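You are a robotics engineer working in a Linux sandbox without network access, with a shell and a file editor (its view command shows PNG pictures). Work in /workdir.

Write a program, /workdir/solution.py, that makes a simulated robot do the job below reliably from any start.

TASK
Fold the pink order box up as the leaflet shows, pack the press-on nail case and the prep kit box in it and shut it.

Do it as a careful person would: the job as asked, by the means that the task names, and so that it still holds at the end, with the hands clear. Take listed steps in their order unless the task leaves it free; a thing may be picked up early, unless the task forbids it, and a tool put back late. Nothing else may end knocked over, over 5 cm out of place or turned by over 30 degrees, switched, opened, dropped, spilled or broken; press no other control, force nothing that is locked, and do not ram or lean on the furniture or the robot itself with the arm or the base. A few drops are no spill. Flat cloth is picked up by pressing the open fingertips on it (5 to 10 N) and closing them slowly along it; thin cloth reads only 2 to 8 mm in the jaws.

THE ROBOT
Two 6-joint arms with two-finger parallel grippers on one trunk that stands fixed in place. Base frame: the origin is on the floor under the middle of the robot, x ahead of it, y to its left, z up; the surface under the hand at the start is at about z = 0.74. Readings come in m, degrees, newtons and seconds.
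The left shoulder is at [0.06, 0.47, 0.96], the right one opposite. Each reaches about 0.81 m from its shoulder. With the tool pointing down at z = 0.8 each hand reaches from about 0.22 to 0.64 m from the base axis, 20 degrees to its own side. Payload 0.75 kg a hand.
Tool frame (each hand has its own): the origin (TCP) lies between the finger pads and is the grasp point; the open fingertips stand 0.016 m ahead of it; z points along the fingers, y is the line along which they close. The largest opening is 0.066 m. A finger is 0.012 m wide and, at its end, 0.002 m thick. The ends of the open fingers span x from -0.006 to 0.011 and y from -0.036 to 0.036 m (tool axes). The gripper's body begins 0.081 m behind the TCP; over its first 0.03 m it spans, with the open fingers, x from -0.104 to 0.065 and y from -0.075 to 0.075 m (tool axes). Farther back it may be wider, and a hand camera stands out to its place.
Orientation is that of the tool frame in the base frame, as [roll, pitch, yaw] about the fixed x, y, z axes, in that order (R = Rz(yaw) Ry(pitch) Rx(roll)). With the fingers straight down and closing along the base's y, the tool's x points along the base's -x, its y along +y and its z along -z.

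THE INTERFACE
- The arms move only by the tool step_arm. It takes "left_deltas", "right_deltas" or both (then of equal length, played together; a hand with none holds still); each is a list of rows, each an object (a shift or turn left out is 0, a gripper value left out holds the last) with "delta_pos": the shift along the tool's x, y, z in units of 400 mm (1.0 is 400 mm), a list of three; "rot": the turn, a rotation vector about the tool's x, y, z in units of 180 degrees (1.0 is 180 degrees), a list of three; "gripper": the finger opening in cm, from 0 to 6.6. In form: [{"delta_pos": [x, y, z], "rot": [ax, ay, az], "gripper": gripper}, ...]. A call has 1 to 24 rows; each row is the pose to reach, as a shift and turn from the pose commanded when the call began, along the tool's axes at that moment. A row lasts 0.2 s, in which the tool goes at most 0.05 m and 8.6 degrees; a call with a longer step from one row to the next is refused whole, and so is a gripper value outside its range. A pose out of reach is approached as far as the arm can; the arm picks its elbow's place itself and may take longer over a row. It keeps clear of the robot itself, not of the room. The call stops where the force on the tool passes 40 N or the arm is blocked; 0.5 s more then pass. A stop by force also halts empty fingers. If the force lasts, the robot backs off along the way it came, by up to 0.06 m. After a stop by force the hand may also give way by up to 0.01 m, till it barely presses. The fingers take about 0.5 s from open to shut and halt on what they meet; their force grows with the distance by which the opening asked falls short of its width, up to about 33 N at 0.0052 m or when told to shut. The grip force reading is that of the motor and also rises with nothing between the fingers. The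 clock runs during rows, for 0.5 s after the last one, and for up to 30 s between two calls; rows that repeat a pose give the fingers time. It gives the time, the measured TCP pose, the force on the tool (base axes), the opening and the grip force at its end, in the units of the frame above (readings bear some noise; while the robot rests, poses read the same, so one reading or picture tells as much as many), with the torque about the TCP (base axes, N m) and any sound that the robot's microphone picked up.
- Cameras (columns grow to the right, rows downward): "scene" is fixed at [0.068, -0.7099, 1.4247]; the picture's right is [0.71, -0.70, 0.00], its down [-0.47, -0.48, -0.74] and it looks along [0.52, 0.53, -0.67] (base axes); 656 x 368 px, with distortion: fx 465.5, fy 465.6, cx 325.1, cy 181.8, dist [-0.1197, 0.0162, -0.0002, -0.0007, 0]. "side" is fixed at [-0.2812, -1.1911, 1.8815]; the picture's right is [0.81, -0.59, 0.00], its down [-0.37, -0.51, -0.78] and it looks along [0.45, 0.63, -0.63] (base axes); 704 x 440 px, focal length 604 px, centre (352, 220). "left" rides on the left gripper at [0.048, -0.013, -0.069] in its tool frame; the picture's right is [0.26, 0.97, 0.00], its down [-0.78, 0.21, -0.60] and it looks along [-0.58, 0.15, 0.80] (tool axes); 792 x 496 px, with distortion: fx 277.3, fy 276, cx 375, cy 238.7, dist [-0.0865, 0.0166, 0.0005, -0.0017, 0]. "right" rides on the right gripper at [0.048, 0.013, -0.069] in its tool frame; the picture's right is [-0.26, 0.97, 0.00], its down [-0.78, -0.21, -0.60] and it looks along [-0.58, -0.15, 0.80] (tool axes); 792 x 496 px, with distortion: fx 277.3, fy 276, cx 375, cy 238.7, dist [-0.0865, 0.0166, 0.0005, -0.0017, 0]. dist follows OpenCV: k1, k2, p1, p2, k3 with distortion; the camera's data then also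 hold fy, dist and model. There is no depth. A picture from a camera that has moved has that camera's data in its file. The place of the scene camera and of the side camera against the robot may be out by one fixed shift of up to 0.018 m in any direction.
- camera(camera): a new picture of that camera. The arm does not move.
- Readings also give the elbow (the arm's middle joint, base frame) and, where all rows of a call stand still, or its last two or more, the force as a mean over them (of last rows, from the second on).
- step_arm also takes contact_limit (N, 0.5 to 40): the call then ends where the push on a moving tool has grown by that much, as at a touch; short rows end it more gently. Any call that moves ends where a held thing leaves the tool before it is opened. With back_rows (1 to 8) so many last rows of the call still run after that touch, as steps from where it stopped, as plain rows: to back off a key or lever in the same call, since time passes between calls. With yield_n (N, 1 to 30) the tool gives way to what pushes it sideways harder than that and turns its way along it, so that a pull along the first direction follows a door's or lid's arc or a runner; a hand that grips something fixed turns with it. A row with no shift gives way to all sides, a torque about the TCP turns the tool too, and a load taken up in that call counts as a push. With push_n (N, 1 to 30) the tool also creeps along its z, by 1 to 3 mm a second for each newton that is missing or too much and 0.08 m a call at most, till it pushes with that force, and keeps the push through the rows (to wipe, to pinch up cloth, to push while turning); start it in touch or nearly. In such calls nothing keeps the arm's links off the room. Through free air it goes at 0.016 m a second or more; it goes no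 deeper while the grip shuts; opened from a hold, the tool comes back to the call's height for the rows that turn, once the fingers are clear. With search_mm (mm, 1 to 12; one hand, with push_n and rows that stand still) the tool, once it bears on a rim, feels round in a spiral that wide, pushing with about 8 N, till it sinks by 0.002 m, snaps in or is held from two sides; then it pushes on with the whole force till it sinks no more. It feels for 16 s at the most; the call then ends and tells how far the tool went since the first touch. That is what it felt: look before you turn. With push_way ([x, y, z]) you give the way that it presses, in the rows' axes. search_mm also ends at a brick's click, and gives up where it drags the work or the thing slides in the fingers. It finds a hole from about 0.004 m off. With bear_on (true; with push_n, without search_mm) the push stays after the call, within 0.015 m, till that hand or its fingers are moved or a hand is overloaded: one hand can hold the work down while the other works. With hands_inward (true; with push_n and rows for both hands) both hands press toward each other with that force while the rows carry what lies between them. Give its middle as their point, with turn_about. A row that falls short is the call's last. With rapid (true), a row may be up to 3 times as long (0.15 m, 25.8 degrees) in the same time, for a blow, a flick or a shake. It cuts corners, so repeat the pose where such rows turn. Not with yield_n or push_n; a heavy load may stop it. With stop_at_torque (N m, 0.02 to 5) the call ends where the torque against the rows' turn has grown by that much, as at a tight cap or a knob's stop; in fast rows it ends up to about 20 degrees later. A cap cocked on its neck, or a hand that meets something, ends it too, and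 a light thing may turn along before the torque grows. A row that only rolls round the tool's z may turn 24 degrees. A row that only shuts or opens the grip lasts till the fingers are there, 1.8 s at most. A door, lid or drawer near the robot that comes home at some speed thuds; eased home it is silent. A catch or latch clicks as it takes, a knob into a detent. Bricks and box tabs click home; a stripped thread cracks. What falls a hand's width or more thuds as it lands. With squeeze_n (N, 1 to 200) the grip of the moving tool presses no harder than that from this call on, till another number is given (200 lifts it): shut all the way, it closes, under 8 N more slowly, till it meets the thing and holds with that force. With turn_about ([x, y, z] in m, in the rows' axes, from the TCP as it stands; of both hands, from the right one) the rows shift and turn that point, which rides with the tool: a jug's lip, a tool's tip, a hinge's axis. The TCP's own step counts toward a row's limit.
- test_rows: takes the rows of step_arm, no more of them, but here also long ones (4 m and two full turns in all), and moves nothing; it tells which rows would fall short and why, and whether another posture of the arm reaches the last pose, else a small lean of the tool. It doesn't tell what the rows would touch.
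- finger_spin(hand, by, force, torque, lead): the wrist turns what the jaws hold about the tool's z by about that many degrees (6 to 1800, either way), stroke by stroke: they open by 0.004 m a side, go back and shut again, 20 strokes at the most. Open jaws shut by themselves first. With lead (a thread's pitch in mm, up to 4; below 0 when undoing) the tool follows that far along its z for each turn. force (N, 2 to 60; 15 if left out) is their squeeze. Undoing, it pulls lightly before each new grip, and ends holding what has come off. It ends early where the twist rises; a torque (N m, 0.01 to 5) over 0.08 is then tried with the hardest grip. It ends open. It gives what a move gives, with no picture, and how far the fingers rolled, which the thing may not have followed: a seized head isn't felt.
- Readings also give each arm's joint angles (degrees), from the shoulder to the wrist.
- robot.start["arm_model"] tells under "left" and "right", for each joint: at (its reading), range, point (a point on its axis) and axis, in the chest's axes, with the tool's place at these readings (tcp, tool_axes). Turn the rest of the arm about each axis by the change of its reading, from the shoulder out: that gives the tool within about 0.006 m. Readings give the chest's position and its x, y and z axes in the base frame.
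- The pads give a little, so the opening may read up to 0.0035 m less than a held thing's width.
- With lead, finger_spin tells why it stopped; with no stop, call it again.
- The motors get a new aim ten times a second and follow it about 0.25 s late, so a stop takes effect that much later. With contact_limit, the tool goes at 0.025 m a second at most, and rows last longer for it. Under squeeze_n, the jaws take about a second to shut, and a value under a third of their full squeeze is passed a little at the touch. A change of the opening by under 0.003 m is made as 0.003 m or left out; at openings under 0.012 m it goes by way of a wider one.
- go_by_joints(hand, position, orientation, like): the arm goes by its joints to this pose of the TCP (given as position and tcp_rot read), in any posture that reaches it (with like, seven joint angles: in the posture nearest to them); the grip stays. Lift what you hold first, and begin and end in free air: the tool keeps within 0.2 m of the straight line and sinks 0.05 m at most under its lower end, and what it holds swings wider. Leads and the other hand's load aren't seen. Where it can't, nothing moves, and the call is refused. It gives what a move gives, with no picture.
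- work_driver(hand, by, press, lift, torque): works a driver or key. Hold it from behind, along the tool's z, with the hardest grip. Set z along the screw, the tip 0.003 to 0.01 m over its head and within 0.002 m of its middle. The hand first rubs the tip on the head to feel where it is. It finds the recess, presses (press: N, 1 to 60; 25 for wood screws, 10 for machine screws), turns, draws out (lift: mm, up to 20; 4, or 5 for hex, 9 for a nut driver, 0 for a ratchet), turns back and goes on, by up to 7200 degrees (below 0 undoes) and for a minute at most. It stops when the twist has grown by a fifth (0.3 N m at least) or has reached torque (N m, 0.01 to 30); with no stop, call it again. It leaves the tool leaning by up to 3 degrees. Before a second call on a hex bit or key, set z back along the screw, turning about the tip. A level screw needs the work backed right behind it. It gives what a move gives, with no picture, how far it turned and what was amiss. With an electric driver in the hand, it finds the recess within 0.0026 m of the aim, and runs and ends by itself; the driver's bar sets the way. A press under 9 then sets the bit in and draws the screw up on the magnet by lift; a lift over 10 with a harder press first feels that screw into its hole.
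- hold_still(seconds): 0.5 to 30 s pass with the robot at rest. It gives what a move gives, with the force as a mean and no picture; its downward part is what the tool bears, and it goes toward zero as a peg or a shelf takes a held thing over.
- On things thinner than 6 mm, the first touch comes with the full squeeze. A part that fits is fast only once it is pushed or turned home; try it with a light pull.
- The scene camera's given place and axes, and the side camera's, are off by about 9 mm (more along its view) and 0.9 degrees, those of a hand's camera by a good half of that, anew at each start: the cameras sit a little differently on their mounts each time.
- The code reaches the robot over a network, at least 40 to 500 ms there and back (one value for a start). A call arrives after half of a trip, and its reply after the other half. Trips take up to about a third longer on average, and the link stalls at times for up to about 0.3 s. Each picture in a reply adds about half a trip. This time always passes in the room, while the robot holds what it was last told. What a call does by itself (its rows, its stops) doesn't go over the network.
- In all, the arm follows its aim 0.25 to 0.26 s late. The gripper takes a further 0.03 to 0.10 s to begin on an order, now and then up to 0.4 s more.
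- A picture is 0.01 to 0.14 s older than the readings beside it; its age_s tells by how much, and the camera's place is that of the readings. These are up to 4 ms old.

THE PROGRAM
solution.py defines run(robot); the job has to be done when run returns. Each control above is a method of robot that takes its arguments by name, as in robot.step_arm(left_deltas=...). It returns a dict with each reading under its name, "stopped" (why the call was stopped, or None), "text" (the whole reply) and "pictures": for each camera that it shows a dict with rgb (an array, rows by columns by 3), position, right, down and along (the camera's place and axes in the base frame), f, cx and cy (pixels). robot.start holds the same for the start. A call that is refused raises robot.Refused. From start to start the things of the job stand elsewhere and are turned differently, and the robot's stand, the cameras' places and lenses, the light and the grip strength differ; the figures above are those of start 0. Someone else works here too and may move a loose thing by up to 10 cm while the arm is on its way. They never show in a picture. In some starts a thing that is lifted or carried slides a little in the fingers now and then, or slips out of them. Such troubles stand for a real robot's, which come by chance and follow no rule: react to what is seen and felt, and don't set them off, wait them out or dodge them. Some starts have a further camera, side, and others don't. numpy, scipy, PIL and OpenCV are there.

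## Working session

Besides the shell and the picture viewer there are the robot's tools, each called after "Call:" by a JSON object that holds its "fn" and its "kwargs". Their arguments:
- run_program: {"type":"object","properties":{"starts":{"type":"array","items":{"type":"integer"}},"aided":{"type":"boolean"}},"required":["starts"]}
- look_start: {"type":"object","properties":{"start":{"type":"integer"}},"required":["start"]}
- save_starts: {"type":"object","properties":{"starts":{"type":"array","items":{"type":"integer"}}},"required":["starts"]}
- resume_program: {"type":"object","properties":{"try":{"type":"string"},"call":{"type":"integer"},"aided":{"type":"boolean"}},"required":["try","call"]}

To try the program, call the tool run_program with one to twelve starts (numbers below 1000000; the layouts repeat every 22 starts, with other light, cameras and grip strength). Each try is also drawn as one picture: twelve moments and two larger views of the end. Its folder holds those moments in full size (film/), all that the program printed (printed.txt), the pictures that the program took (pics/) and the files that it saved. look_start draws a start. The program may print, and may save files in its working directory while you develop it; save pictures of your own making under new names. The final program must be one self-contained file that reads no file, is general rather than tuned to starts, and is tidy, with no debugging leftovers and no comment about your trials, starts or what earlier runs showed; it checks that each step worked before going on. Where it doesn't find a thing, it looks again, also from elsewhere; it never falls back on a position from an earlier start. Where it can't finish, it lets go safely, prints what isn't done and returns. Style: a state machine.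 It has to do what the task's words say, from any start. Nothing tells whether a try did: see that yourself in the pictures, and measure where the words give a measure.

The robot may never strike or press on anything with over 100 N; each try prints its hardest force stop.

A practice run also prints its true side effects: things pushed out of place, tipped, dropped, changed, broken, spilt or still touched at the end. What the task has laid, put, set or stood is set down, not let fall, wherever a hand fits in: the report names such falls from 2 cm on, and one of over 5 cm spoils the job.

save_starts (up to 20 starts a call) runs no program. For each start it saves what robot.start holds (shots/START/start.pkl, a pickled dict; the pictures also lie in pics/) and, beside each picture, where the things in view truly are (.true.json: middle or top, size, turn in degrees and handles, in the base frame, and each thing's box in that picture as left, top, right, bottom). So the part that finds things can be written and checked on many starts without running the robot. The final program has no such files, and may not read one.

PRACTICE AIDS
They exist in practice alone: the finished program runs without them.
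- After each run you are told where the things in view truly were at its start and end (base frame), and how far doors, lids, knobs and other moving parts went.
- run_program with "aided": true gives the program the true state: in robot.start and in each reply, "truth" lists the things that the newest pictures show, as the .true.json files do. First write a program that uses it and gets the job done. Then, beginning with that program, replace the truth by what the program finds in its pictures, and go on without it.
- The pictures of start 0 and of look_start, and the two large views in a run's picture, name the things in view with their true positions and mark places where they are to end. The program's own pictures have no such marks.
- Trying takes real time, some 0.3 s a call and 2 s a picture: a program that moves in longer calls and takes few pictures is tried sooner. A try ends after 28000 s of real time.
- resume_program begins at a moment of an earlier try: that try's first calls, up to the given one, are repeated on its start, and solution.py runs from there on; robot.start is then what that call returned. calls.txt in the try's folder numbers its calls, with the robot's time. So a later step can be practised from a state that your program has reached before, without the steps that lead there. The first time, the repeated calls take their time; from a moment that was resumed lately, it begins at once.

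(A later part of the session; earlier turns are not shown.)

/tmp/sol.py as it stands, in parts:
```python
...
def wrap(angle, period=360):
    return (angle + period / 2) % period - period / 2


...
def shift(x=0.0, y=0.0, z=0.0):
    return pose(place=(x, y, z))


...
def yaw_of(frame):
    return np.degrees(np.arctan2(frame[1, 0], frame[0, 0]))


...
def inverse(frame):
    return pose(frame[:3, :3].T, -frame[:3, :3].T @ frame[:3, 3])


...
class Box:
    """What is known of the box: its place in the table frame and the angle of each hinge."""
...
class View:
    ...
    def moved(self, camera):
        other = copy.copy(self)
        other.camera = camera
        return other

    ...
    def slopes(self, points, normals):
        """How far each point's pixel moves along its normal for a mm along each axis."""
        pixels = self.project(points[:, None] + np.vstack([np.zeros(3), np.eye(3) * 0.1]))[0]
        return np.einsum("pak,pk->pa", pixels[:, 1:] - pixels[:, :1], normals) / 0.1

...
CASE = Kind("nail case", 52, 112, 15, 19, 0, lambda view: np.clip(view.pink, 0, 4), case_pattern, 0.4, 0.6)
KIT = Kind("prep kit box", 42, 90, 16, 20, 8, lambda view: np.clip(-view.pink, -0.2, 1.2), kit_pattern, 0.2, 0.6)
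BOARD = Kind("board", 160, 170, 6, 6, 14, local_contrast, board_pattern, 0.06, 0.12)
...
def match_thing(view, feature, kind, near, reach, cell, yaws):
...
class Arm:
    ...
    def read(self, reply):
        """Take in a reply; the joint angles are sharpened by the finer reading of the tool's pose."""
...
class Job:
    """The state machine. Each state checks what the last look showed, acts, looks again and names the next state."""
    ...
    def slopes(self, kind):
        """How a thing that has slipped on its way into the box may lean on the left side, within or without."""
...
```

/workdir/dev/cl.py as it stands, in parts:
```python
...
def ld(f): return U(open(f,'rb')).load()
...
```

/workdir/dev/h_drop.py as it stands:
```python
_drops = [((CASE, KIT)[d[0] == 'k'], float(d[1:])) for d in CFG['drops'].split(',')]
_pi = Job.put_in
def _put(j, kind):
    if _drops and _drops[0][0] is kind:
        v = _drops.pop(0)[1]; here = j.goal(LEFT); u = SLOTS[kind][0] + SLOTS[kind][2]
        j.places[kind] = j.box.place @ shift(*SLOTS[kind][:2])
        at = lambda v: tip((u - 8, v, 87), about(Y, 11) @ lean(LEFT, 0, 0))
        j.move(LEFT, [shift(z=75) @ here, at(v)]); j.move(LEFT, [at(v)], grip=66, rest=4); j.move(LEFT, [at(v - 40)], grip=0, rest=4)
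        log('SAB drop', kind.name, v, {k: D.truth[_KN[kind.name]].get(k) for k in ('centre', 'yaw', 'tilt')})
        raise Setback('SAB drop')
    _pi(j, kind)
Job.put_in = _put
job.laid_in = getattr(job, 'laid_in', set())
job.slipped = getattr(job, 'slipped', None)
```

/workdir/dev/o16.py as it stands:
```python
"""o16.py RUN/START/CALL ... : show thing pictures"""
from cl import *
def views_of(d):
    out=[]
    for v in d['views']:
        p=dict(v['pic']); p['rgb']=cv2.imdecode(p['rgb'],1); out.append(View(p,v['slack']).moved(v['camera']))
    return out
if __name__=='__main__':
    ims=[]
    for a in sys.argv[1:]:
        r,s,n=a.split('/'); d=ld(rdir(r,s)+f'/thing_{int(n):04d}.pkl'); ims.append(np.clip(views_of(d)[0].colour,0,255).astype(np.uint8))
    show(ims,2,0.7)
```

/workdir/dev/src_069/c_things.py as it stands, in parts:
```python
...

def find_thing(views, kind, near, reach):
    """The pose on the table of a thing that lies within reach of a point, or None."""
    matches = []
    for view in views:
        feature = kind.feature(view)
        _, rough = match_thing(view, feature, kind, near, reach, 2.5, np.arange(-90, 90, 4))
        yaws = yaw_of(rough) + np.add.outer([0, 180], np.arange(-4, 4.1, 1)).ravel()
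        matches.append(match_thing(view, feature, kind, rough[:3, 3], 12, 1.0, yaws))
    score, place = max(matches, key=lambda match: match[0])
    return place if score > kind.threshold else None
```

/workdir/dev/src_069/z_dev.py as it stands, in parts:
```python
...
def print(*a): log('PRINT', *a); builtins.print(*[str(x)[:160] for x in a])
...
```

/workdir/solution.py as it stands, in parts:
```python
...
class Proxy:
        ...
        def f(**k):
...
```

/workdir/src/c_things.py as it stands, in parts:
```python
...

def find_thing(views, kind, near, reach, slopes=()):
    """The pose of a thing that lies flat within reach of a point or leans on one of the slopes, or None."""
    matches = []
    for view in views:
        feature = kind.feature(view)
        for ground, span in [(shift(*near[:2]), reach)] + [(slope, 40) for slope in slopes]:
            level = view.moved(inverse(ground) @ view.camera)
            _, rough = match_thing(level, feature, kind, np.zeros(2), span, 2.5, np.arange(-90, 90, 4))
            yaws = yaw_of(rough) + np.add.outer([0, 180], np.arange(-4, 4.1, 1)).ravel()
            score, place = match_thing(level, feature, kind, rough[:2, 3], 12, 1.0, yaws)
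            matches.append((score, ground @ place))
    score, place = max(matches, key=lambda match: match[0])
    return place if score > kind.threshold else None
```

```bash
cd /workdir; sed -n 420,835p src/e_job.py
```

```text
        if apart(self.box.place, ACROSS)[0] > 45 or apart(self.box.place, ACROSS)[1] > 12:
            self.grip_side()
            self.carry(RIGHT, [TURNING, ACROSS] if yaw_of(self.box.place) > -30 else [ACROSS])
            self.let_go(RIGHT, 25)
            self.look()
            return True
        return False

    def open_ears(self):
        """The ears that stand out so far that they would jam their wall, each with its hand and its side."""
        ears = [(hand, side, NAME[side] + (" front ear" if hand == LEFT else " back ear"))
                for hand in NAME for side in NAME]
        return [ear for ear in ears if self.box.angles[ear[2]] < 79.5]

    def ears(self):
        ears = self.open_ears()
        if not ears:
            return State.FRONT_WALL
        if self.turn_by_front(ACROSS) if is_locked(self.box) else self.turn_by_side():
            return State.EARS
        hand = ears[0][0]
        ears = [ear for ear in ears if ear[0] == hand]
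        self.retire(hand)
        if is_locked(self.box):
            self.hold_down(LEFT, -63, 0, 55, tilt=35)
        else:
            self.hold_down(-hand, 155 * hand, 0)
        for ear in ears:
            self.fold_ear(*ear)
        self.look()
        for _, _, name in ears:
            self.learn_overbend(name, 85)
        return State.EARS

    def fold_ear(self, hand, side, name):
        """Pinch an ear from above and swing it in; the hand stands so that its wrist has room for the swing."""
        def at(angle):
            wall = NAME[side] + " side"
            angles = {wall: np.interp(angle, (0, 90), (self.box.angles[wall], 91.5))}
            frame, turn = (panel_frames({**angles, name: own})[name] for own in (angle, max(angle, 0)))
            outward, upward = turn[:3, :3] @ X * -hand, turn[:3, :3] @ Y * side
            return tip(apply(frame, (-107.3 * hand, 118.5 * side, HALF_CARD)),
                       tool_axes(outward * sin(8) - upward * cos(8), outward * side))

        start, end = max(self.box.angles[name], 0), self.overbend(name)
        self.reach(hand, at(self.box.angles[name]), grip=30)
        self.expect({name: 85}, low=-35)
        self.move(hand, [at(start)], grip=14, pace=8)
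        self.pinch(hand, 22, (0.8, 7))
        self.move(hand, [at(angle) for angle in np.linspace(start, end, 16)[1:]])
        self.rig.wait(5)
        self.move(hand, [at(angle) for angle in np.linspace(end, 86, 6)], rest=0)
        self.let_go(hand, 25)

    def at_front(self, u, z, tilt=0, opening=0):
        """The left hand's outer fingertip, or with no opening the middle of its jaws, before the front wall."""
        return tip((u, 0, z), lean(LEFT, tilt, 90, 90), opening / 2)

    def front_wall(self):
        """Bend the front wall up and its top and inner wall over, far enough for the jaws to take all three."""
        def under(wall, over):
            u, _, z = card_point(front_angles(wall, over), "inner wall", -172.3, 0, -HALF_CARD)
            return self.at_front(u, z, 45, 30)

        wall = self.box.angles["front wall"]
        if wall > 28 and front_bend(self.box) > 25:
            return State.INNER_WALL
        if self.turn_by_side():
            return State.FRONT_WALL
        u, _, z = self.box.point("inner wall", -186, 0)
        entry = self.at_front(u + 14, max(z - 20, 4.5), 48, 64)
        self.retire(LEFT)
        self.expect(front_angles(42, 45), low=-2)
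        grip = self.grip_side() if z < 22 else None     # with the box lifted, a finger fits under the front
        if grip is not None:
            self.move(RIGHT, [shift(z=34) @ grip], carrying=True)
        self.reach(LEFT, shift(-45, 0, 5) @ entry, grip=64)
        self.move(LEFT, [shift(-25) @ entry, entry], pace=10)
        if grip is not None:
            self.move(RIGHT, [grip], pace=12)
            self.let_go(RIGHT, 25)
        self.hold_down(RIGHT, 33, 0, tilt=15, spin=135, force=14)
        rising = [under(angle, 6 + angle / 6) for angle in np.linspace(max(wall, 18), 90, 6)]
        self.move(LEFT, rising[:1], grip=30, rest=0)
        self.move(LEFT, rising + [under(90, over) for over in (35, 50, 65, 80, 92, 100)], pace=12)
        self.rig.wait(3)
        self.move(LEFT, [under(*angles) for angles in ((90, 80), (80, 60), (60, 50), (45, 45), (35, 35))]
                  + [self.at_front(-150, 80, 45, 30)], rest=0)
        self.look()
        return State.FRONT_WALL

    def gather_front(self):
        """Take the front wall between the jaws and draw the inner wall down against it."""
        self.retire(LEFT)
        self.hold_down(RIGHT, 105, 0, force=14)
        self.reach(LEFT, self.at_front(-175, 27, 55, 66), grip=66)
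        self.expect(front_angles(90, 180), low=5, high=105)
        self.expect({NAME[side] + " front ear": 90 for side in NAME})
        gathering = [(66, (-110, 30, 55), (-85, 36, 55), (-70, 38, 55)), (60, (-70, 38, 40)), (53, (-70, 38, 25)),
                     (47, (-70, 38, 12), (-70, 34, 0)), (40, (-70, 24, 0)), (35, (-70, 6, 0)),
                     (27, (-69.5, 6, 0)), (20, (-69, 7, 0)), (9, (-68, 7, 0))]
        for opening, *places in gathering:
            self.move(LEFT, [self.at_front(*place, opening) for place in places],
                      grip=opening * (opening > 12), pace=8, rest=2, squeeze=FULL_SQUEEZE)

    def inner_wall(self):
        """Slide a light pinch down the double wall till its tabs click into the floor."""
        if is_locked(self.box) and "click" in self.rig.heard:
            return State.PRESS_WALL
        if is_locked(self.box):
            self.reach(LEFT, self.at_front(-63.3, 19), grip=30)
        else:
            self.gather_front()
        for _ in range(3):
            for squeeze in (FULL_SQUEEZE, 5):
                self.pinch(LEFT, squeeze, (5, 13))
            self.move(LEFT, [pressing(self.goal(LEFT), 7), pressing(self.at_front(-63.3, 8), 7)], pace=2, rest=3)
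            self.move(LEFT, [pressing(self.goal(LEFT), 3)], grip=24, rest=5)
            self.move(LEFT, [self.at_front(-63.3, z) for z in (9, 21)], pace=6, squeeze=FULL_SQUEEZE)
            if "click" in self.rig.heard:
                break
        self.move(LEFT, [self.at_front(-63.3, 80)], rest=0)
        self.look()
        return State.INNER_WALL

    def press_wall(self):
        self.press_on_front(tip((-62.5, 0, 60), self.lean(LEFT, 0, 0)), 23)
        self.expect(front_angles(90, 180), low=5, high=105)
        self.look()
        return State.BACK_WALL if is_locked(self.box) else State.INNER_WALL

    def press_on_front(self, touch, force, opening=0):
        touch = self.rig.press({LEFT: self.box.place @ touch}, 8, self.clear_height, opening)[LEFT]
        self.rig.move({LEFT: [pressing(touch, force)]}, rest=5)

    def grip_front(self, z):
        self.reach(LEFT, self.at_front(-63.3, z), grip=35)
        self.pinch(LEFT, FULL_SQUEEZE, (5, 13))
        return self.goal(LEFT)

    def turn_by_front(self, place):
        if apart(self.box.place, place)[0] > 20 or apart(self.box.place, place)[1] > 10:
            self.retire(RIGHT, place=min(place, self.box.place, key=lambda frame: frame[1, 3]))
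            self.grip_front(28)
            self.carry(LEFT, [place])
            self.let_go(LEFT, 30)
            self.look()
            return True
        return False

    def back_wall(self):
        """Take the flap between the fingers, and by it raise the back wall and then bend the flap."""
        def at(wall, lid, flap, depth=24):
            point = card_point(back_angles(wall, lid, flap), "flap", 294.5 - depth, 0)
            return tip(point, self.lean(RIGHT, min(90 - wall - lid - flap, 65)))

        wall, lid, flap = map(self.box.angles.get, back_angles(0))
        if flap > 42 and self.box.point("lid", 200, 0)[2] > 14:
            return State.WINGS
        if self.open_ears():
            return State.EARS
        if self.turn_by_front(ACROSS):
            return State.BACK_WALL
        lift = 50 * (self.box.point("flap", 270, 0)[2] < 45)     # with the box lifted, a finger fits under the flap
        grip = self.grip_front(22)
        self.move(LEFT, [shift(z=lift) @ grip], carrying=True)
        self.reach(RIGHT, shift(z=0.9 * lift) @ at(wall, lid, flap, -30), grip=60)
        self.move(RIGHT, [shift(z=0.9 * lift) @ at(wall, lid, flap)])
        if lift:
            wall, lid, flap = max(wall, 14), 0, max(flap, 11)
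            self.move(RIGHT, [shift(z=15) @ self.goal(RIGHT), at(wall, lid, flap)], other=[grip])
        self.move(LEFT, [pressing(grip, 8)], rest=0)
        self.expect(back_angles(15, 0, 55), low=-5, high=75)
        self.pinch(RIGHT, 12, (0.8, 7))
        self.move(RIGHT, [at(angle, 3, flap * (angle < 20)) for angle in np.linspace(wall, 98, 14)[1:]])
        self.rig.wait(2)
        self.move(RIGHT, [at(angle, 3, 0) for angle in np.linspace(98, 22, 10)]
                  + [at(max(2, 22 - angle / 2.5), 0, angle) for angle in np.linspace(0, 100, 13)[1:]])
        self.rig.wait(1)
        self.move(RIGHT, [at(wall, 0, flap) for wall, flap in np.linspace((2, 100), (16, 56), 6)], rest=0)
        self.let_go(RIGHT, 50, 50)
        self.let_go(LEFT, 30)
        self.look()
        return State.BACK_WALL

    def wings(self):
        """Put a finger under a wing while the lid stands off the table, hold the lid down and bend the wing over."""
        def on_lid(wall, above=0):
            point = card_point(back_angles(wall), "lid", 170, -20 * hand, 4 + above)
            return tip(point, about(Z, -20 * hand) @ self.lean(-hand, 25, 150))

        if self.turn_by_front(AHEAD):
            return State.WINGS
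        hand = next((hand for hand in NAME if self.box.angles[NAME[hand] + " wing"] < 88.5), None)
        if hand is None:
            return State.PACK
        name, hinge = NAME[hand] + " wing", (200, 81.5)
        angle, height = self.box.angles[name], self.box.point("lid", 200, 0)[2]
        wall = np.degrees(np.arcsin(height / 135))
        beside = self.arc(hand, hinge, 40, 18, 60)
        entry = shift(z=np.clip(height - 32, -8, 40)) @ beside
        self.retire(hand)
        self.reach(-hand, on_lid(wall, 15), grip=0)
        flatten = [on_lid(angle) for angle in np.linspace(wall, 0, 5)] + [pressing(on_lid(0), 13)]
        self.expect({name: 92}, low=-5)
        if angle < 40:
            self.reach(hand, shift(y=50 * hand) @ entry, grip=60)
            self.move(hand, [entry])
            self.move(-hand, flatten, other=[beside], pace=8)
            self.move(hand, [self.arc(hand, hinge, 39, 30, 60), self.arc(hand, hinge, 38, 45, 60)], pace=6, rest=0)
            self.move(hand, [self.arc(hand, hinge, 38, 55, 34)], grip=34, rest=0)
        else:
            self.move(-hand, flatten, pace=8)
            self.reach(hand, self.arc(hand, hinge, 38, angle - 30, 34, 36), grip=34)
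        self.bend_over(hand, hinge, 38, 34, self.overbend(name), 15)
        self.move(hand, [self.arc(hand, hinge, 170, 62, 34)], rest=0)
        self.move(-hand, [on_lid(angle) for angle in np.linspace(0, wall + 3, 5)], pace=12, rest=0)
        self.look()
        self.learn_overbend(name, 93)
        return State.WINGS

    # ------------------------------------------------------------ packing

    def place_in_box(self, place):
        """How far along u a thing lies, or None if it is not in the box."""
        u, v, _ = apply(inverse(self.box.place), place[:3, 3])
        return u if abs(u) < 60 and abs(v) < 80 else None

    def pack(self):
        kind = KIT if self.open_ears() else next((kind for kind in SLOTS if kind not in self.packed), None)
        if kind is None:
            return State.SHUT
        if self.turn_by_front(AHEAD):
            return State.PACK
        self.retire(RIGHT)
        place = self.spot(kind)
        u = self.place_in_box(place)
        if self.open_ears():        # they can be folded again only with the kit out of their way
            self.packed.clear()
            if u is None:
                return State.EARS
            self.pick(kind, place)
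            self.put_aside(kind, self.places[BOARD][:3, 3] + BOARD.top * Z)
            return State.PACK
        if kind in self.laid_in and u is not None and -7 - self.visits[self.state] < u - SLOTS[kind][0] < 12:
            self.packed.add(kind)
            return State.PACK
        self.pick(kind, place)
        self.packed.clear()     # one thing may shove the other
        self.put_in(kind)
        self.look()
        return State.PACK

    def hover(self, kind, place):
        """Bring the open jaws over the thing, following it if it has moved; return the pose that grasps it."""
        for _ in range(3):
            u = self.place_in_box(place)
            on_board = np.abs(place - self.places[BOARD])[:2, 3].max() < 85
            ground, tilt, play = (6 * on_board, 0, 18) if u is None else (2.5, max(-0.8 * u, 0), 9)
            turn = (rotation(np.cross(Z, place[:3, 2]) / 2) @ about(Z, wrap(yaw_of(place) + 45, 180) - 45)
                    @ about(Y, tilt) @ lean(LEFT, 0, 0))
            grasp = self.rig.arms[LEFT].eased(tip(place[:3, 3] + Z * (ground + 5 + kind.width / 2 * sin(tilt)), turn))
            self.rig.travel({LEFT: grasp @ shift(z=-35)}, self.clear_height, {LEFT: min(kind.width + play, WIDE_OPEN)})
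            seen = find_thing([self.rig.view(LEFT)], kind, place[:3, 3], 40, self.slopes(kind))
            if seen is None:
                break
            if apart(seen, place)[0] < 12:
                return grasp
            place = seen
        raise Setback(f"the {kind.name} is no longer where it was")

    def pick(self, kind, place):
        grasp = self.hover(kind, place)
        self.rig.move({LEFT: [grasp]}, pace=12, rest=2)
        if (self.rig.arms[LEFT].hand() - grasp)[2, 3] > 6:
            raise Setback(f"a finger stands on the {kind.name}")
        self.laid_in.discard(kind)
        self.pinch(LEFT, 7, (kind.width - 7, kind.width + 4))
        self.load, self.slipped = kind, None

    def put_in(self, kind):
        """Set the thing down on its back edge, tilted, so that the front finger needs no room."""
        u, v, aside = SLOTS[kind]
        rest = tip((u, v, 8.5 + kind.width / 2 * sin(16)), about(Y, 16) @ lean(LEFT, 0, 0))
        rest = inverse(self.box.place) @ self.rig.arms[LEFT].eased(self.box.place @ rest)
        above = shift(aside, 0, 72) @ rest
        here = self.goal(LEFT)
        self.places[kind] = self.box.place @ shift(u, v)
        self.move(LEFT, [shift(z=(above - here)[2, 3]) @ here, above], rest=0, carrying=True)
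        self.move(LEFT, [between(rest, above, 0.4), rest], pace=12, carrying=True)
        self.move(LEFT, [rest], grip=kind.width + 5, rest=3)
        self.load = None
        self.laid_in.add(kind)
        self.move(LEFT, [between(rest, above, 0.45), shift(z=15) @ above], pace=15, rest=0)

    def put_aside(self, kind, point):
        self.places[kind] = shift(*point[:2])
        rest = tip(point + 5 * Z, lean(LEFT, 0, 0))
        path = [shift(z=75) @ tool for tool in (self.rig.arms[LEFT].goal(), rest)] + [rest]
        self.rig.move({LEFT: path}, pace=18, carrying=True)
        self.load = None
        self.let_go(LEFT, WIDE_OPEN)

    def set_down(self):
        """Lower what the left hand carries until it rests on something."""
        arm = self.rig.arms[LEFT]
        while arm.opening > 30 and apply(arm.goal(), FINGERTIP)[2] > 9 and (arm.hand() - arm.goal())[2, 3] < 5:
            self.rig.move({LEFT: [shift(z=-5) @ arm.goal()]})

    # ------------------------------------------------------------ shutting

    def shut(self):
        if gape(self.box) < 15:
            return State.PRESS_LID
        if self.turn_by_front(SHUTTING):
            return State.SHUT
        if self.box.angles["lid"] < 22 or self.box.angles["back wall"] < 30:
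            self.raise_lid()
        else:
            self.regain_lid()
        self.tuck_flap()
        self.look()
        if self.box.angles["back wall"] < 30:       # an ear that stands out jams it
            self.expect({NAME[side] + " back ear": 75 for side in NAME}, low=30)
            self.unsure = True
            return State.PACK
        return State.SHUT

    def straddle(self, lid, gap=1.0):
        """The right hand's leading fingertip on the lid, and its trailing one behind the back wall."""
        point = card_point(back_angles(89.5, lid), "lid", 178.7, 0, -HALF_CARD)
        tilt = min(62, np.degrees(np.arccos((68 + gap - point[0]) / 63.1)))
        return tip(point, self.lean(RIGHT, tilt), 31.6)

    def raise_lid(self):
        """Raise the back wall, and bend the lid most of the way over while the left hand stops the box."""
        def behind(wall, u, tilt=58, off=4.0, finger=0.0):
            return tip(card_point(back_angles(wall), "lid", u, 0, -off), self.lean(RIGHT, tilt), finger)

        wall = self.box.angles["back wall"] + self.box.angles["lid"] / 2
        grip = self.grip_front(30)
        self.move(LEFT, [pressing(grip, 8)], rest=0)
        self.reach(RIGHT, behind(max(wall - 3, 9), 280, 55), grip=0)
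        self.expect(back_angles(88, 87, 88), low=0, high=100)
        self.move(RIGHT, [behind(max(wall - 3, 9), 246, 55)]
                  + [behind(angle, np.interp(angle, (wall, 45), (236, 227))) for angle in np.linspace(wall, 95, 12)])
        self.rig.wait(2)
        self.move(RIGHT, [behind(89.5, u, 62, HALF_CARD, -1) for u in (224, 178.7)], pace=10)
        for opening in (20, 42, 64):
            self.move(RIGHT, [behind(89.5, 178.7, 62, HALF_CARD, opening / 2 - 0.4)], grip=opening)
        self.move(RIGHT, [self.straddle(lid) for lid in (4, 9, 14, 19)], pace=6)
        self.move(RIGHT, [shift(z=-4) @ self.straddle(19)], other=[grip])
        self.move(LEFT, [grip], grip=24, rest=4)
        self.move(LEFT, [self.at_front(u, z, tilt, 24)      # a push low on the front wall would tip the box
                         for u, z, tilt in ((-73, 38, 15), (-73, 48, 40), (-73, 52, 62), (-68, 52, 62))])
        self.move(RIGHT, [shift(z=drop) @ self.straddle(lid) for lid, drop in np.linspace((25, -4), (58, 0), 6)], pace=8)

    def regain_lid(self):
        """Bring a lid over that has sprung back from an earlier try, while the left hand stops the box."""
        def on_lid(wall, lid, off=0):
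            point = card_point(back_angles(wall, lid), "lid", 172, 0, -HALF_CARD - off)
            return tip(point, self.lean(RIGHT, 40), 31.6)

        wall, lid = self.box.angles["back wall"], self.box.angles["lid"]
        self.reach(LEFT, self.at_front(-85, 52, 62, 24), grip=24)
        self.move(LEFT, [self.at_front(-68, 52, 62, 24)])
        self.reach(RIGHT, on_lid(wall, lid, 18), grip=64)
        self.expect(back_angles(88, 87, 88), low=0, high=100)
        arc = np.linspace((wall, lid), (max(wall, 75), max(lid, 68)), 6)       # the fingertip need not slide on it
        self.move(RIGHT, [on_lid(*angles) for angles in arc] + [self.straddle(58)], pace=6)

    def push_flap(self, depth):
        """Push the flap in while the lid comes down, till its edge is behind the front wall."""
        def on_flap(lid, flap, off):
            return tip(card_point(back_angles(89.5, lid, flap), "flap", 275.9, 0, -3 - off), self.lean(LEFT, 55))

        self.move(LEFT, [self.at_front(-112, 130, 55), on_flap(57, 52, 24), on_flap(57, 52, 2)], grip=0)
        for lid, flap in ((58, 68), (59, 80), (60, 92), (62, 102), (65, 106), (73, 104)):
            off = np.interp(flap, (80, 102), (0, -depth))
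            self.move(RIGHT, [self.straddle(lid)], other=[on_flap(lid, flap, off)], pace=6)
        self.move(RIGHT, [self.straddle(75)], other=[on_flap(74, 90, 6)], pace=6)
        self.move(LEFT, [self.at_front(-90, 85, 55), self.at_front(-190, 110, 35)], rest=0)

    def tuck_flap(self):
        """Bring the lid down; if the flap lands on the front wall, ease the lid up and push the flap farther."""
        arm, down = self.rig.arms[RIGHT], self.straddle(89, 3)
        self.move(LEFT, [self.at_front(-105, 55, 60, 24), self.at_front(-125, 75, 55)], rest=0)
        for depth in (4, 7, 10):
            self.move(RIGHT, [self.straddle(58)], pace=6)
            self.push_flap(depth)
            self.move(RIGHT, [self.straddle(80, 3), down], pace=4, rest=10)
            if (arm.hand() - arm.goal())[2, 3] < 12:
                break
        self.move(RIGHT, [shift(4, 0, 10) @ down, shift(30, 0, 70) @ down], pace=15, rest=0)

    def press_lid(self):
        """One fingertip comes down on the lid and one on the front wall, so the lid ends flush with the wall."""
        self.press_on_front(self.at_front(-63.5, 60, 4, 17), 12, opening=16)
        self.expect(back_angles(88, 92, 88), low=0, high=100)
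        self.look()
        return State.TIDY if gape(self.box) < 6 else State.SHUT

    def tidy(self):
        """Slide the board back to where it lay, or as near to that as the box allows."""
        self.retire(RIGHT)
        x, y = self.board_home[0, 3], max(self.board_home[1, 3], self.box.place[1, 3] + 164)
        back = np.linalg.norm(self.spot(BOARD)[:2, 3] - (x, y)) < 18
        if back and abs(self.board_turn()) < 15:
            self.look()
            return State.DONE if gape(self.box) < 8 else State.SHUT
        self.slide_board(y + 120 * back)        # it takes a long way to straighten it
        return State.TIDY


def run(robot):
    Job(robot).run()
```

```bash
cd /workdir/dev; cat > ev9.py <<'EOF'
from o16 import *
import types
from multiprocessing import Pool
cv2.setNumThreads(1)
def one(f):
    d=ld(f); kind={k.name:k for k in (CASE,KIT,BOARD)}[d['kind']]; n=int(f[-8:-4]); dr=f.rsplit('/',1)[0]
    ck=[c for c in sorted(glob.glob(dr+'/look_*.pkl')) if int(c[-8:-4])<=n]
    if kind is BOARD or not ck or not d['fresh']: return None
    L=ld(ck[-1]); j=types.SimpleNamespace(slipped=kind,box=Box(L['gauge']@L['true'][0]))
    view=views_of(d)[0]; feature=kind.feature(view); out=[]
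    for ground, span in [(shift(*d['near'][:2]), d['reach'])] + [(s, 40) for s in Job.slopes(j,kind)]:
        level = view.moved(inverse(ground) @ view.camera)
        _, rough = match_thing(level, feature, kind, np.zeros(2), span, 2.5, np.arange(-90, 90, 4))
        yaws = yaw_of(rough) + np.add.outer([0, 180], np.arange(-4, 4.1, 1)).ravel()
        score, place = match_thing(level, feature, kind, rough[:2, 3], 12, 1.0, yaws)
        p=ground@place
        out.append((round(float(score),2), np.round(place[:2,3]).astype(int).tolist(), round(wrap(yaw_of(place),180)), round(float(np.linalg.norm((p-d['true'])[:2,3])))))
    return f[14:],kind.name[0],d['reach'],out
R=[r for r in Pool(2).map(one,sorted(f for g in sys.argv[1:] for f in glob.glob(f'/workdir/runs/{g}/thing_*.pkl'))) if r]
for r in R:
    o=r[3]
    if max(o[1][0],o[2][0])>max(o[0][0]-0.05,0.55): print(*r)
EOF
time python3 ev9.py '070*' '071*' '069*' | cut -c1-170
```

```text
069_start7777/thing_0322.pkl n 150 [(0.51, [-72, -60], -90, 248), (0.64, [-63, -55], -8, 326), (0.56, [1, -18], -90, 236)]
070_start318/thing_0302.pkl n 150 [(0.72, [-61, -54], -2, 28), (0.61, [-49, 34], -9, 68), (0.85, [2, 4], -1, 8)]
070_start318/thing_0304.pkl n 150 [(0.74, [6, 26], 4, 5), (0.43, [59, 19], 27, 80), (0.89, [4, 5], -1, 7)]
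070_start318/thing_0306.pkl n 150 [(0.7, [-1, -2], 3, 5), (0.47, [52, 58], 29, 57), (0.88, [3, 5], -1, 7)]
070_start318/thing_0308.pkl n 40 [(0.68, [-1, 0], 2, 4), (0.64, [-52, -23], -10, 105), (0.84, [3, 5], -1, 7)]
070_start318/thing_0321.pkl n 150 [(0.7, [5, 2], 5, 6), (0.51, [55, 53], 27, 59), (0.87, [8, 6], 0, 8)]
070_start318/thing_0323.pkl n 40 [(0.68, [-1, 0], 3, 5), (0.58, [-46, -30], -8, 109), (0.83, [7, 5], -1, 9)]
070_start318/thing_0340.pkl n 150 [(0.67, [25, 40], -12, 15), (0.9, [11, 3], -1, 7), (0.41, [-5, -57], -23, 24)]
070_start318/thing_0342.pkl n 150 [(0.62, [-7, -17], -1, 30), (0.89, [10, 1], -1, 5), (0.33, [4, -55], 84, 22)]
070_start318/thing_0344.pkl n 40 [(0.61, [4, 24], -5, 8), (0.83, [11, 1], -2, 5), (0.39, [45, -66], 86, 38)]
070_start318/thing_0355.pkl n 150 [(0.65, [3, 8], -7, 22), (0.9, [11, 2], -1, 6), (0.33, [-4, -57], -18, 23)]
070_start318/thing_0357.pkl n 40 [(0.63, [-5, 12], 4, 10), (0.85, [10, 2], -1, 6), (0.35, [7, -62], 82, 16)]
070_start318/thing_0368.pkl n 150 [(0.64, [-2, -4], -3, 26), (0.89, [10, 2], -1, 6), (0.32, [4, -57], 82, 20)]
070_start318/thing_0370.pkl n 40 [(0.63, [0, 18], -4, 8), (0.86, [11, 2], -1, 6), (0.38, [47, -59], 81, 42)]
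070_start318/thing_0381.pkl n 150 [(0.64, [1, 2], -5, 23), (0.9, [11, 2], -1, 6), (0.33, [-4, -57], -17, 23)]
070_start318/thing_0383.pkl n 40 [(0.63, [-3, 15], 2, 8), (0.86, [10, 2], -1, 6), (0.38, [46, -57], 81, 41)]
070_start318/thing_0394.pkl n 150 [(0.64, [0, -1], -3, 25), (0.9, [11, 2], -1, 6), (0.32, [-27, -52], 89, 43)]
070_start318/thing_0396.pkl n 40 [(0.63, [-2, 17], -1, 8), (0.86, [10, 2], -1, 6), (0.34, [16, -64], 88, 15)]
071_start318/thing_0300.pkl n 150 [(0.66, [10, 44], -8, 14), (0.84, [-1, 9], -1, 7), (0.46, [-14, -53], -17, 22)]
071_start318/thing_0302.pkl n 150 [(0.58, [-5, -22], -5, 34), (0.82, [-1, 6], -1, 5), (0.34, [-6, -51], 88, 20)]
071_start318/thing_0304.pkl n 150 [(0.49, [-30, -58], 89, 51), (0.75, [-1, 2], 0, 2), (0.57, [8, -16], -90, 49)]
071_start318/thing_0306.pkl n 150 [(0.48, [17, -203], 82, 67), (0.65, [-47, 67], -5, 70), (0.51, [-1, 2], -90, 63)]
071_start318/thing_0308.pkl n 150 [(0.62, [-139, 10], 25, 24), (0.78, [-1, 7], 1, 6), (0.53, [-33, -82], 26, 31)]
071_start318/thing_0310.pkl n 150 [(0.62, [16, 1], -22, 24), (0.82, [-1, 8], -2, 6), (0.34, [25, -53], 89, 33)]
071_start318/thing_0312.pkl n 40 [(0.6, [-19, 14], 19, 13), (0.83, [0, 7], 1, 6), (0.38, [2, -54], 79, 18)]
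071_start318/thing_0323.pkl n 150 [(0.6, [-9, -4], 4, 28), (0.83, [-1, 7], -1, 6), (0.36, [2, -52], 88, 20)]
071_start318/thing_0325.pkl n 150 [(0.5, [-61, -61], -90, 35), (0.76, [-1, 1], 0, 2), (0.57, [8, -16], -90, 50)]
071_start318/thing_0327.pkl n 150 [(0.48, [15, -201], 82, 66), (0.64, [-47, 64], -3, 68), (0.51, [-2, 2], -90, 63)]
071_start318/thing_0329.pkl n 150 [(0.63, [-138, 12], 24, 24), (0.78, [0, 7], 1, 7), (0.53, [-31, -86], 26, 30)]
071_start318/thing_0331.pkl n 150 [(0.63, [15, 2], -22, 24), (0.82, [-1, 8], -2, 6), (0.41, [-19, -59], -30, 22)]
071_start318/thing_0333.pkl n 40 [(0.6, [-19, 14], 17, 12), (0.83, [0, 7], 1, 6), (0.39, [2, -54], 79, 18)]
071_start318/thing_0335.pkl n 40 [(0.54, [9, -10], -2, 22), (0.79, [-2, 12], -1, 6), (0.41, [1, -61], 27, 10)]
071_start318/thing_0345.pkl n 150 [(0.6, [-11, -1], 5, 26), (0.83, [-1, 8], 0, 6), (0.37, [2, -50], 88, 21)]
071_start318/thing_0347.pkl n 40 [(0.62, [0, 19], -1, 8), (0.83, [-1, 8], -1, 6), (0.36, [34, -55], 81, 40)]
071_start318/thing_0349.pkl n 40 [(0.54, [-3, -11], 10, 19), (0.82, [-1, 6], 1, 5), (0.44, [2, -53], 88, 19)]
071_start318/thing_0360.pkl n 150 [(0.61, [4, 3], -14, 25), (0.82, [-1, 8], -1, 6), (0.34, [22, -53], 88, 31)]
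071_start318/thing_0362.pkl n 40 [(0.6, [-11, 17], 11, 10), (0.82, [-1, 7], 1, 5), (0.4, [-11, -76], 26, 9)]
071_start318/thing_0373.pkl n 150 [(0.59, [-2, -5], -6, 29), (0.82, [-1, 7], -1, 5), (0.34, [-7, -53], 85, 18)]
071_start318/thing_0375.pkl n 150 [(0.51, [-59, -56], 89, 35), (0.75, [-1, 4], 0, 3), (0.58, [10, -16], -90, 49)]
071_start318/thing_0377.pkl n 150 [(0.47, [10, -197], 82, 62), (0.61, [-50, 67], -5, 71), (0.51, [-3, 1], -90, 61)]
071_start318/thing_0379.pkl n 150 [(0.62, [-141, 15], 23, 25), (0.78, [-2, 7], 1, 5), (0.54, [-32, -86], 26, 30)]
071_start318/thing_0381.pkl n 150 [(0.63, [16, 3], -24, 23), (0.82, [-1, 8], -2, 6), (0.42, [-20, -58], -30, 22)]
071_start318/thing_0383.pkl n 40 [(0.6, [-19, 12], 18, 13), (0.81, [-1, 7], 1, 5), (0.39, [1, -54], 81, 17)]
071_start318/thing_0394.pkl n 150 [(0.6, [-9, -6], 2, 29), (0.82, [-1, 8], -1, 6), (0.36, [2, -52], 89, 19)]
071_start318/thing_0396.pkl n 40 [(0.6, [-1, 22], -2, 7), (0.82, [-1, 8], -1, 6), (0.35, [37, -57], 80, 43)]
071_start318/thing_0407.pkl n 150 [(0.61, [5, 4], -10, 25), (0.82, [-1, 8], -2, 6), (0.35, [24, -53], 88, 32)]
071_start318/thing_0409.pkl n 40 [(0.6, [-10, 16], 8, 10), (0.82, [0, 7], -1, 6), (0.35, [22, -54], 79, 30)]
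071_start318/thing_0411.pkl n 40 [(0.53, [5, -13], 4, 21), (0.82, [0, 6], 1, 5), (0.42, [2, -51], 89, 20)]
real	0m19.364s
user	0m35.056s
sys	0m0.621s
```

```bash
cd /workdir; cp dev/src_069/c_things.py src/c_things.py; python3 - <<'EOF'
p='src/c_things.py'; s=open(p).read()
s=s.replace('''def find_thing(views, kind, near, reach):
    """The pose on the table of a thing that lies within reach of a point, or None."""''','''def find_thing(views, kind, near, reach, slopes=()):
    """The pose of a thing that lies flat within reach of a point or leans on one of the slopes, or None."""''')
s=s.replace('''        matches.append(match_thing(view, feature, kind, rough[:3, 3], 12, 1.0, yaws))
''','''        matches.append(match_thing(view, feature, kind, rough[:3, 3], 12, 1.0, yaws))
        for slope in slopes:
            yaws = np.add.outer([0, 180], np.arange(-24, 25, 2)).ravel()
            score, place = match_thing(view.moved(inverse(slope) @ view.camera), feature, kind, np.zeros(3), 12, 1.0, yaws)
            matches.append((score, slope @ place))
''')
open(p,'w').write(s)
EOF
tail -18 src/c_things.py; python3 dev/mk.py truth=0 maxset=7 resume=69:318:275 stop=SHUT hook=dev/h_drop.py drops=c55,k70; cd dev; python3 ev8.py '070*' '071*' '069*'
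```

```text
        matches.append((score, flat_pose(*near[:2], yaw) @ shift(*move)))
    return max(matches, key=lambda match: match[0])


def find_thing(views, kind, near, reach, slopes=()):
    """The pose of a thing that lies flat within reach of a point or leans on one of the slopes, or None."""
    matches = []
    for view in views:
        feature = kind.feature(view)
        _, rough = match_thing(view, feature, kind, near, reach, 2.5, np.arange(-90, 90, 4))
        yaws = yaw_of(rough) + np.add.outer([0, 180], np.arange(-4, 4.1, 1)).ravel()
        matches.append(match_thing(view, feature, kind, rough[:3, 3], 12, 1.0, yaws))
        for slope in slopes:
            yaws = np.add.outer([0, 180], np.arange(-24, 25, 2)).ravel()
            score, place = match_thing(view.moved(inverse(slope) @ view.camera), feature, kind, np.zeros(3), 12, 1.0, yaws)
            matches.append((score, slope @ place))
    score, place = max(matches, key=lambda match: match[0])
    return place if score > kind.threshold else None
/workdir/runs/069_start318/ck_0275_PACK.pkl
leaning [None, (37, 1, -8, 28, 0), (37, 2, -7, 27, 0), (37, 2, -7, 27, 0), (37, 2, -7, 27, 0), (37, 3, -8, 27, 0), (37, 3, -8, 27, 0), (37, 2, 6, 32, -2), (37, 0, 5, 31, 0), (37, 1, 5, 31, -2), (37, 1, 5, 31, -2), (37, 0, 5, 31, -2), (37, 0, 5, 31, -2), (37, 1, 5, 31, -2), (37, 1, 6, 31, 0), (37, 0, 6, 31, 0), (37, 1, 6, 31, 0), (37, 1, 5, 31, -2), (37, 2, 6, 35, -1), (37, 2, 5, 34, -1), (37, 1, 2, 31, 1), (37, -33, 16, 43, -4), (37, 1, 6, 34, 1), (37, 2, 6, 34, -1), (37, 1, 6, 34, 1), (37, 1, 6, 34, 0), (37, 1, 1, 31, 0), (37, -32, 17, 43, -5), (37, 1, 6, 34, 0), (37, 2, 6, 34, -2), (37, 2, 6, 35, 2), (37, 2, 6, 37, 1), (37, 2, 5, 34, 0), (37, 2, 6, 35, 0)]
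94 flat; odd: []
```

Call:
{"fn": "resume_program", "kwargs": {"try": "069_start318", "call": 275, "aided": true}}

```text
start 318: the program ran to its end; ended at 1261 s after 209 calls; force stops 0; side effects: order board was pushed out of place; prep kit box was let fall 4 cm into its place; picture: runs/072_start318/film.png
truly, at the start (base frame, m): pink order box middle [0.344, -0.152, 0.741], turned -89.0 degrees; press-on nail case middle [0.287, 0.14, 0.754], turned -87.0 degrees; pink order box inside top [0.346, -0.152, 0.743], turned -89.0 degrees; prep kit box middle [0.361, 0.14, 0.754], turned -95.0 degrees; order board middle [0.325, 0.14, 0.743], turned -90.0 degrees; pink order box right side middle [0.346, -0.267, 0.741], turned to -0.0 degrees (shut 90.0, open 0.0); pink order box left side middle [0.342, -0.037, 0.741], turned to -0.0 degrees (shut 90.0, open 0.0); pink order box back wall middle [0.439, -0.151, 0.741], turned to -0.0 degrees (shut 90.0, open 0.0); pink order box right back ear middle [0.438, -0.266, 0.741], turned to 0.0 degrees (shut 90.0, open 0.0); pink order box left front ear middle [0.25, -0.039, 0.741], turned to -0.0 degrees (shut 90.0, open 0.0); pink order box front wall middle [0.249, -0.154, 0.741], turned to -0.0 degrees (shut 90.0, open 0.0); pink order box left back ear middle [0.435, -0.036, 0.741], turned to 0.0 degrees (shut 90.0, open 0.0); pink order box right front ear middle [0.253, -0.269, 0.741], turned to -0.0 degrees (shut 90.0, open 0.0); pink order box wall top middle [0.217, -0.154, 0.741], turned to -0.0 degrees (shut 90.0, open 0.0); pink order box lid middle [0.529, -0.149, 0.741], turned to -0.0 degrees (shut 90.0, open 0.0); pink order box right lid wing middle [0.534, -0.252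, 0.741], turned to 0.0 degrees (shut 90.0, open 0.0)
truly, at the end (base frame, m): pink order box middle [0.316, -0.008, 0.741], turned -90.0 degrees; press-on nail case middle [0.302, -0.013, 0.751], turned -87.0 degrees; pink order box inside top [0.318, -0.008, 0.743], turned -90.0 degrees; prep kit box middle [0.338, 0.054, 0.791], turned -95.0 degrees; pink order box left side middle [0.317, 0.078, 0.77], turned to 89.8 degrees (shut 90.0, open 0.0); pink order box left back ear middle [0.383, 0.049, 0.77], turned to 84.5 degrees (shut 90.0, open 0.0); pink order box wall top middle [0.253, -0.008, 0.799], turned to 89.6 degrees (shut 90.0, open 0.0); pink order box right side middle [0.316, -0.095, 0.77], turned to 90.0 degrees (shut 90.0, open 0.0); pink order box right back ear middle [0.38, -0.066, 0.77], turned to 87.3 degrees (shut 90.0, open 0.0); pink order box inner wall middle [0.257, -0.008, 0.77], turned to 89.6 degrees (shut 90.0, open 0.0); pink order box front wall middle [0.249, -0.008, 0.77], turned to 89.5 degrees (shut 90.0, open 0.0); pink order box left lid wing middle [0.497, 0.071, 0.79], turned to 94.7 degrees (shut 90.0, open 0.0); pink order box back wall middle [0.411, -0.009, 0.748], turned to 13.5 degrees (shut 90.0, open 0.0); pink order box right lid wing middle [0.496, -0.09, 0.79], turned to 95.5 degrees (shut 90.0, open 0.0); pink order box lid middle [0.498, -0.01, 0.769], turned to -0.2 degrees (shut 90.0, open 0.0); pink order box lid flap middle [0.568, -0.01, 0.805], turned to 51.9 degrees (shut 90.0, open 0.0)
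truly, parts that move: pink order box right side turns from 90 (shut) to 0 (open) degrees: -0 at the start, -0 to 90 on the way, 90 at the end; pink order box left side turns from 90 (shut) to 0 (open) degrees: -0 at the start, -0 to 89.8 on the way, 89.8 at the end; pink order box back wall turns from 90 (shut) to 0 (open) degrees: -0 at the start, -0 to 13.5 on the way, 13.5 at the end; pink order box right back ear turns from 90 (shut) to 0 (open) degrees: 0 at the start, 0 to 87.4 on the way, 87.3 at the end; pink order box left front ear turns from 90 (shut) to 0 (open) degrees: -0 at the start, -0 to 89.6 on the way, 89.6 at the end; pink order box front wall turns from 90 (shut) to 0 (open) degrees: -0 at the start, -0 to 89.5 on the way, 89.5 at the end; pink order box left back ear turns from 90 (shut) to 0 (open) degrees: 0 at the start, 0 to 84.5 on the way, 84.5 at the end; pink order box right front ear turns from 90 (shut) to 0 (open) degrees: -0 at the start, -0 to -0 on the way, -0 at the end
Setback while trying to pack the nail case and the prep kit box: SAB drop
Setback while trying to pack the nail case and the prep kit box: SAB drop
Setback while trying to pack the nail case and the prep kit box: the prep kit box is not to be seen
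Setback while trying to pack the nail case and the prep kit box: the prep kit box is not to be seen
Setback while trying to pack the nail case and the prep kit box: the prep kit box is not to be seen
Setback while trying to pack the nail case and the prep kit box: the prep kit box is not to be seen
Setback while trying to pack the nail case and the prep kit box: the prep kit box is not to be seen
Setback while trying to pack the nail case and the prep kit box: the prep kit box is not to be seen
```

```bash
cd /workdir; cut -c1-220 runs/072_start318/log.txt | head -70; ls runs/072_start318/pics | head -40 | tr '\n' ' '
```

```text
[275 809] STEP PACK 1 real 0
[280 824] FIND nail case (285.8 341.5 3.0) true (283.7 342.4 3.8)
[282 826] FIND nail case (285.8 341.5 3.0) true (283.7 342.4 3.8)
[287 839] SAB drop nail case 55.0 {'centre': [0.306, 0.048, 0.785], 'yaw': -91.0, 'tilt': 40}
[287 839] PRINT Setback while trying to pack the nail case and the prep kit box: SAB drop
[287 839] SETBACK at  true (316.0 -9.0 0.0) fw=90 wt=90 iw=90 bw=14 f=52 ls=90 rs=90 lfe=90 rfe=90 lbe=84 rbe=87 lw=95 rw=96
[291 845] STEP PACK 2 real 29
[296 857] LOOK true (317.5 -3.1 0.8) fw=90 wt=90 iw=90 bw=14 f=52 ls=90 rs=90 lfe=90 rfe=90 lbe=84 rbe=87 lw=95 rw=96 | err (0.2 -0.4 -0.5) fw+3 sup 396/667 0.3s 
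[300 870] FIND nail case (309.2 59.7 -1.3) true (306.7 53.7 -0.2)
[302 873] FIND nail case (308.2 58.1 -1.3) true (306.7 53.7 -0.2)
[304 877] FIND nail case (308.9 59.7 0.3) true (306.7 53.7 -0.2)
[315 902] LOOK true (317.5 -2.1 0.8) fw=90 wt=90 iw=90 bw=14 f=52 ls=90 rs=90 lfe=90 rfe=90 lbe=84 rbe=87 lw=95 rw=96 | err (0.0 -1.3 -0.5) fw+4 sup 401/670 0.2s 
[315 902] STEP PACK 3 real 76
[319 915] FIND nail case (303.8 -6.1 4.0) true (303.6 -7.3 3.8)
[319 915] STEP PACK 4 real 84
[321 919] FIND prep kit box (358.9 344.4 175.0) true (357.7 342.5 -4.2)
[323 922] FIND prep kit box (359.8 343.3 175.0) true (357.7 342.5 -4.2)
[328 935] SAB drop prep kit box 70.0 {'centre': [0.338, 0.054, 0.791], 'yaw': -95.0, 'tilt': 37}
[328 935] PRINT Setback while trying to pack the nail case and the prep kit box: SAB drop
[328 935] SETBACK at  true (316.0 -8.0 0.0) fw=90 wt=90 iw=90 bw=14 f=52 ls=90 rs=90 lfe=90 rfe=90 lbe=84 rbe=87 lw=95 rw=96
[332 941] STEP PACK 5 real 106
[337 953] LOOK true (317.5 -2.1 0.8) fw=90 wt=90 iw=90 bw=14 f=52 ls=90 rs=90 lfe=90 rfe=90 lbe=84 rbe=87 lw=95 rw=96 | err (-0.4 -1.1 -0.6) fw+4 sup 390/644 0.2s 
[341 966] FIND nail case (303.9 -7.1 3.0) true (303.6 -7.3 3.8)
[341 966] STEP PACK 6 real 126
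[343 968] FIND prep kit box (340.5 79.4 -1.0) true (338.7 60.2 -4.2)
[345 971] FIND prep kit box None true (338.7 60.2 -4.2)
[347 975] FIND prep kit box None true (338.7 60.2 -4.2)
[349 978] FIND prep kit box None true (338.7 60.2 -4.2)
[351 982] FIND prep kit box (335.3 55.4 175.1) true (338.7 60.2 -4.2)
[353 986] FIND prep kit box None true (338.7 60.2 -4.2)
[355 989] FIND prep kit box (356.4 53.8 141.0) true (338.7 60.2 -4.2)
[357 992] FIND prep kit box (339.9 79.3 -3.6) true (338.7 60.2 -4.2)
[359 995] FIND prep kit box None true (338.7 60.2 -4.2)
[359 995] PRINT Setback while trying to pack the nail case and the prep kit box: the prep kit box is not to be seen
[359 995] SETBACK at  true (316.0 -8.0 0.0) fw=90 wt=90 iw=90 bw=14 f=52 ls=90 rs=90 lfe=90 rfe=90 lbe=84 rbe=87 lw=95 rw=96
[359 995] STEP PACK 7 real 156
[364 1008] LOOK true (317.5 -2.1 0.8) fw=90 wt=90 iw=90 bw=14 f=52 ls=90 rs=90 lfe=90 rfe=90 lbe=84 rbe=87 lw=95 rw=96 | err (0.0 -1.2 -0.6) fw+4 sup 387/652 0.2s 
[368 1021] FIND prep kit box (340.9 79.3 -1.0) true (338.7 60.2 -4.2)
[370 1024] FIND prep kit box None true (338.7 60.2 -4.2)
[372 1028] FIND prep kit box None true (338.7 60.2 -4.2)
[374 1031] FIND prep kit box None true (338.7 60.2 -4.2)
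[376 1035] FIND prep kit box (335.7 55.3 175.2) true (338.7 60.2 -4.2)
[378 1038] FIND prep kit box None true (338.7 60.2 -4.2)
[380 1042] FIND prep kit box (356.0 54.1 141.0) true (338.7 60.2 -4.2)
[382 1045] FIND prep kit box (340.2 79.2 176.4) true (338.7 60.2 -4.2)
[384 1048] FIND prep kit box None true (338.7 60.2 -4.2)
[384 1048] PRINT Setback while trying to pack the nail case and the prep kit box: the prep kit box is not to be seen
[384 1048] SETBACK at  true (316.0 -8.0 0.0) fw=90 wt=90 iw=90 bw=14 f=52 ls=90 rs=90 lfe=90 rfe=90 lbe=84 rbe=87 lw=95 rw=96
[384 1048] STEP PACK 8 real 202
[389 1061] LOOK true (317.5 -2.1 0.8) fw=90 wt=90 iw=90 bw=14 f=52 ls=90 rs=90 lfe=90 rfe=90 lbe=84 rbe=87 lw=95 rw=96 | err (0.3 -1.2 -0.5) fw+4 sup 388/650 0.2s 
[393 1074] FIND prep kit box (341.2 79.3 179.0) true (338.7 60.2 -4.2)
[395 1077] FIND prep kit box None true (338.7 60.2 -4.2)
[397 1080] FIND prep kit box None true (338.7 60.2 -4.2)
[399 1084] FIND prep kit box None true (338.7 60.2 -4.2)
[401 1088] FIND prep kit box (335.0 55.3 175.2) true (338.7 60.2 -4.2)
[403 1091] FIND prep kit box None true (338.7 60.2 -4.2)
[405 1095] FIND prep kit box (356.4 53.8 141.0) true (338.7 60.2 -4.2)
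[407 1098] FIND prep kit box (340.5 79.2 176.5) true (338.7 60.2 -4.2)
[409 1101] FIND prep kit box None true (338.7 60.2 -4.2)
[409 1101] PRINT Setback while trying to pack the nail case and the prep kit box: the prep kit box is not to be seen
[409 1101] SETBACK at  true (316.0 -8.0 0.0) fw=90 wt=90 iw=90 bw=14 f=52 ls=90 rs=90 lfe=90 rfe=90 lbe=84 rbe=87 lw=95 rw=96
[409 1101] STEP PACK 9 real 247
[414 1114] LOOK true (317.5 -2.1 0.8) fw=90 wt=90 iw=90 bw=14 f=52 ls=90 rs=90 lfe=90 rfe=90 lbe=84 rbe=87 lw=95 rw=96 | err (0.1 -1.0 -0.5) fw+4 sup 389/650 0.2s 
[418 1127] FIND prep kit box (341.0 79.5 179.0) true (338.7 60.2 -4.2)
[420 1130] FIND prep kit box None true (338.7 60.2 -4.2)
[422 1134] FIND prep kit box None true (338.7 60.2 -4.2)
[424 1137] FIND prep kit box None true (338.7 60.2 -4.2)
[426 1141] FIND prep kit box (334.8 55.5 175.2) true (338.7 60.2 -4.2)
[428 1144] FIND prep kit box None true (338.7 60.2 -4.2)
[430 1148] FIND prep kit box (356.0 54.1 141.0) true (338.7 60.2 -4.2)
322_right.json 322_right.png 327_left.json 327_left.png 329_left.json 329_left.png 343_left.json 343_left.png 344_right.json 344_right.png 348_left.json 348_left.png 350_left.json 350_left.png 352_left.json 352_left.png 363_left.json 363_left.png 364_right.json 364_right.png 368_left.json 368_left.png 370_left.json 370_left.png 372_left.json 372_left.png 386_left.json 386_left.png 387_right.json 387_right.png 391_left.json 391_left.png 393_left.json 393_left.png 395_left.json 395_left.png 397_left.json 397_left.png 399_left.json 399_left.png 
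```

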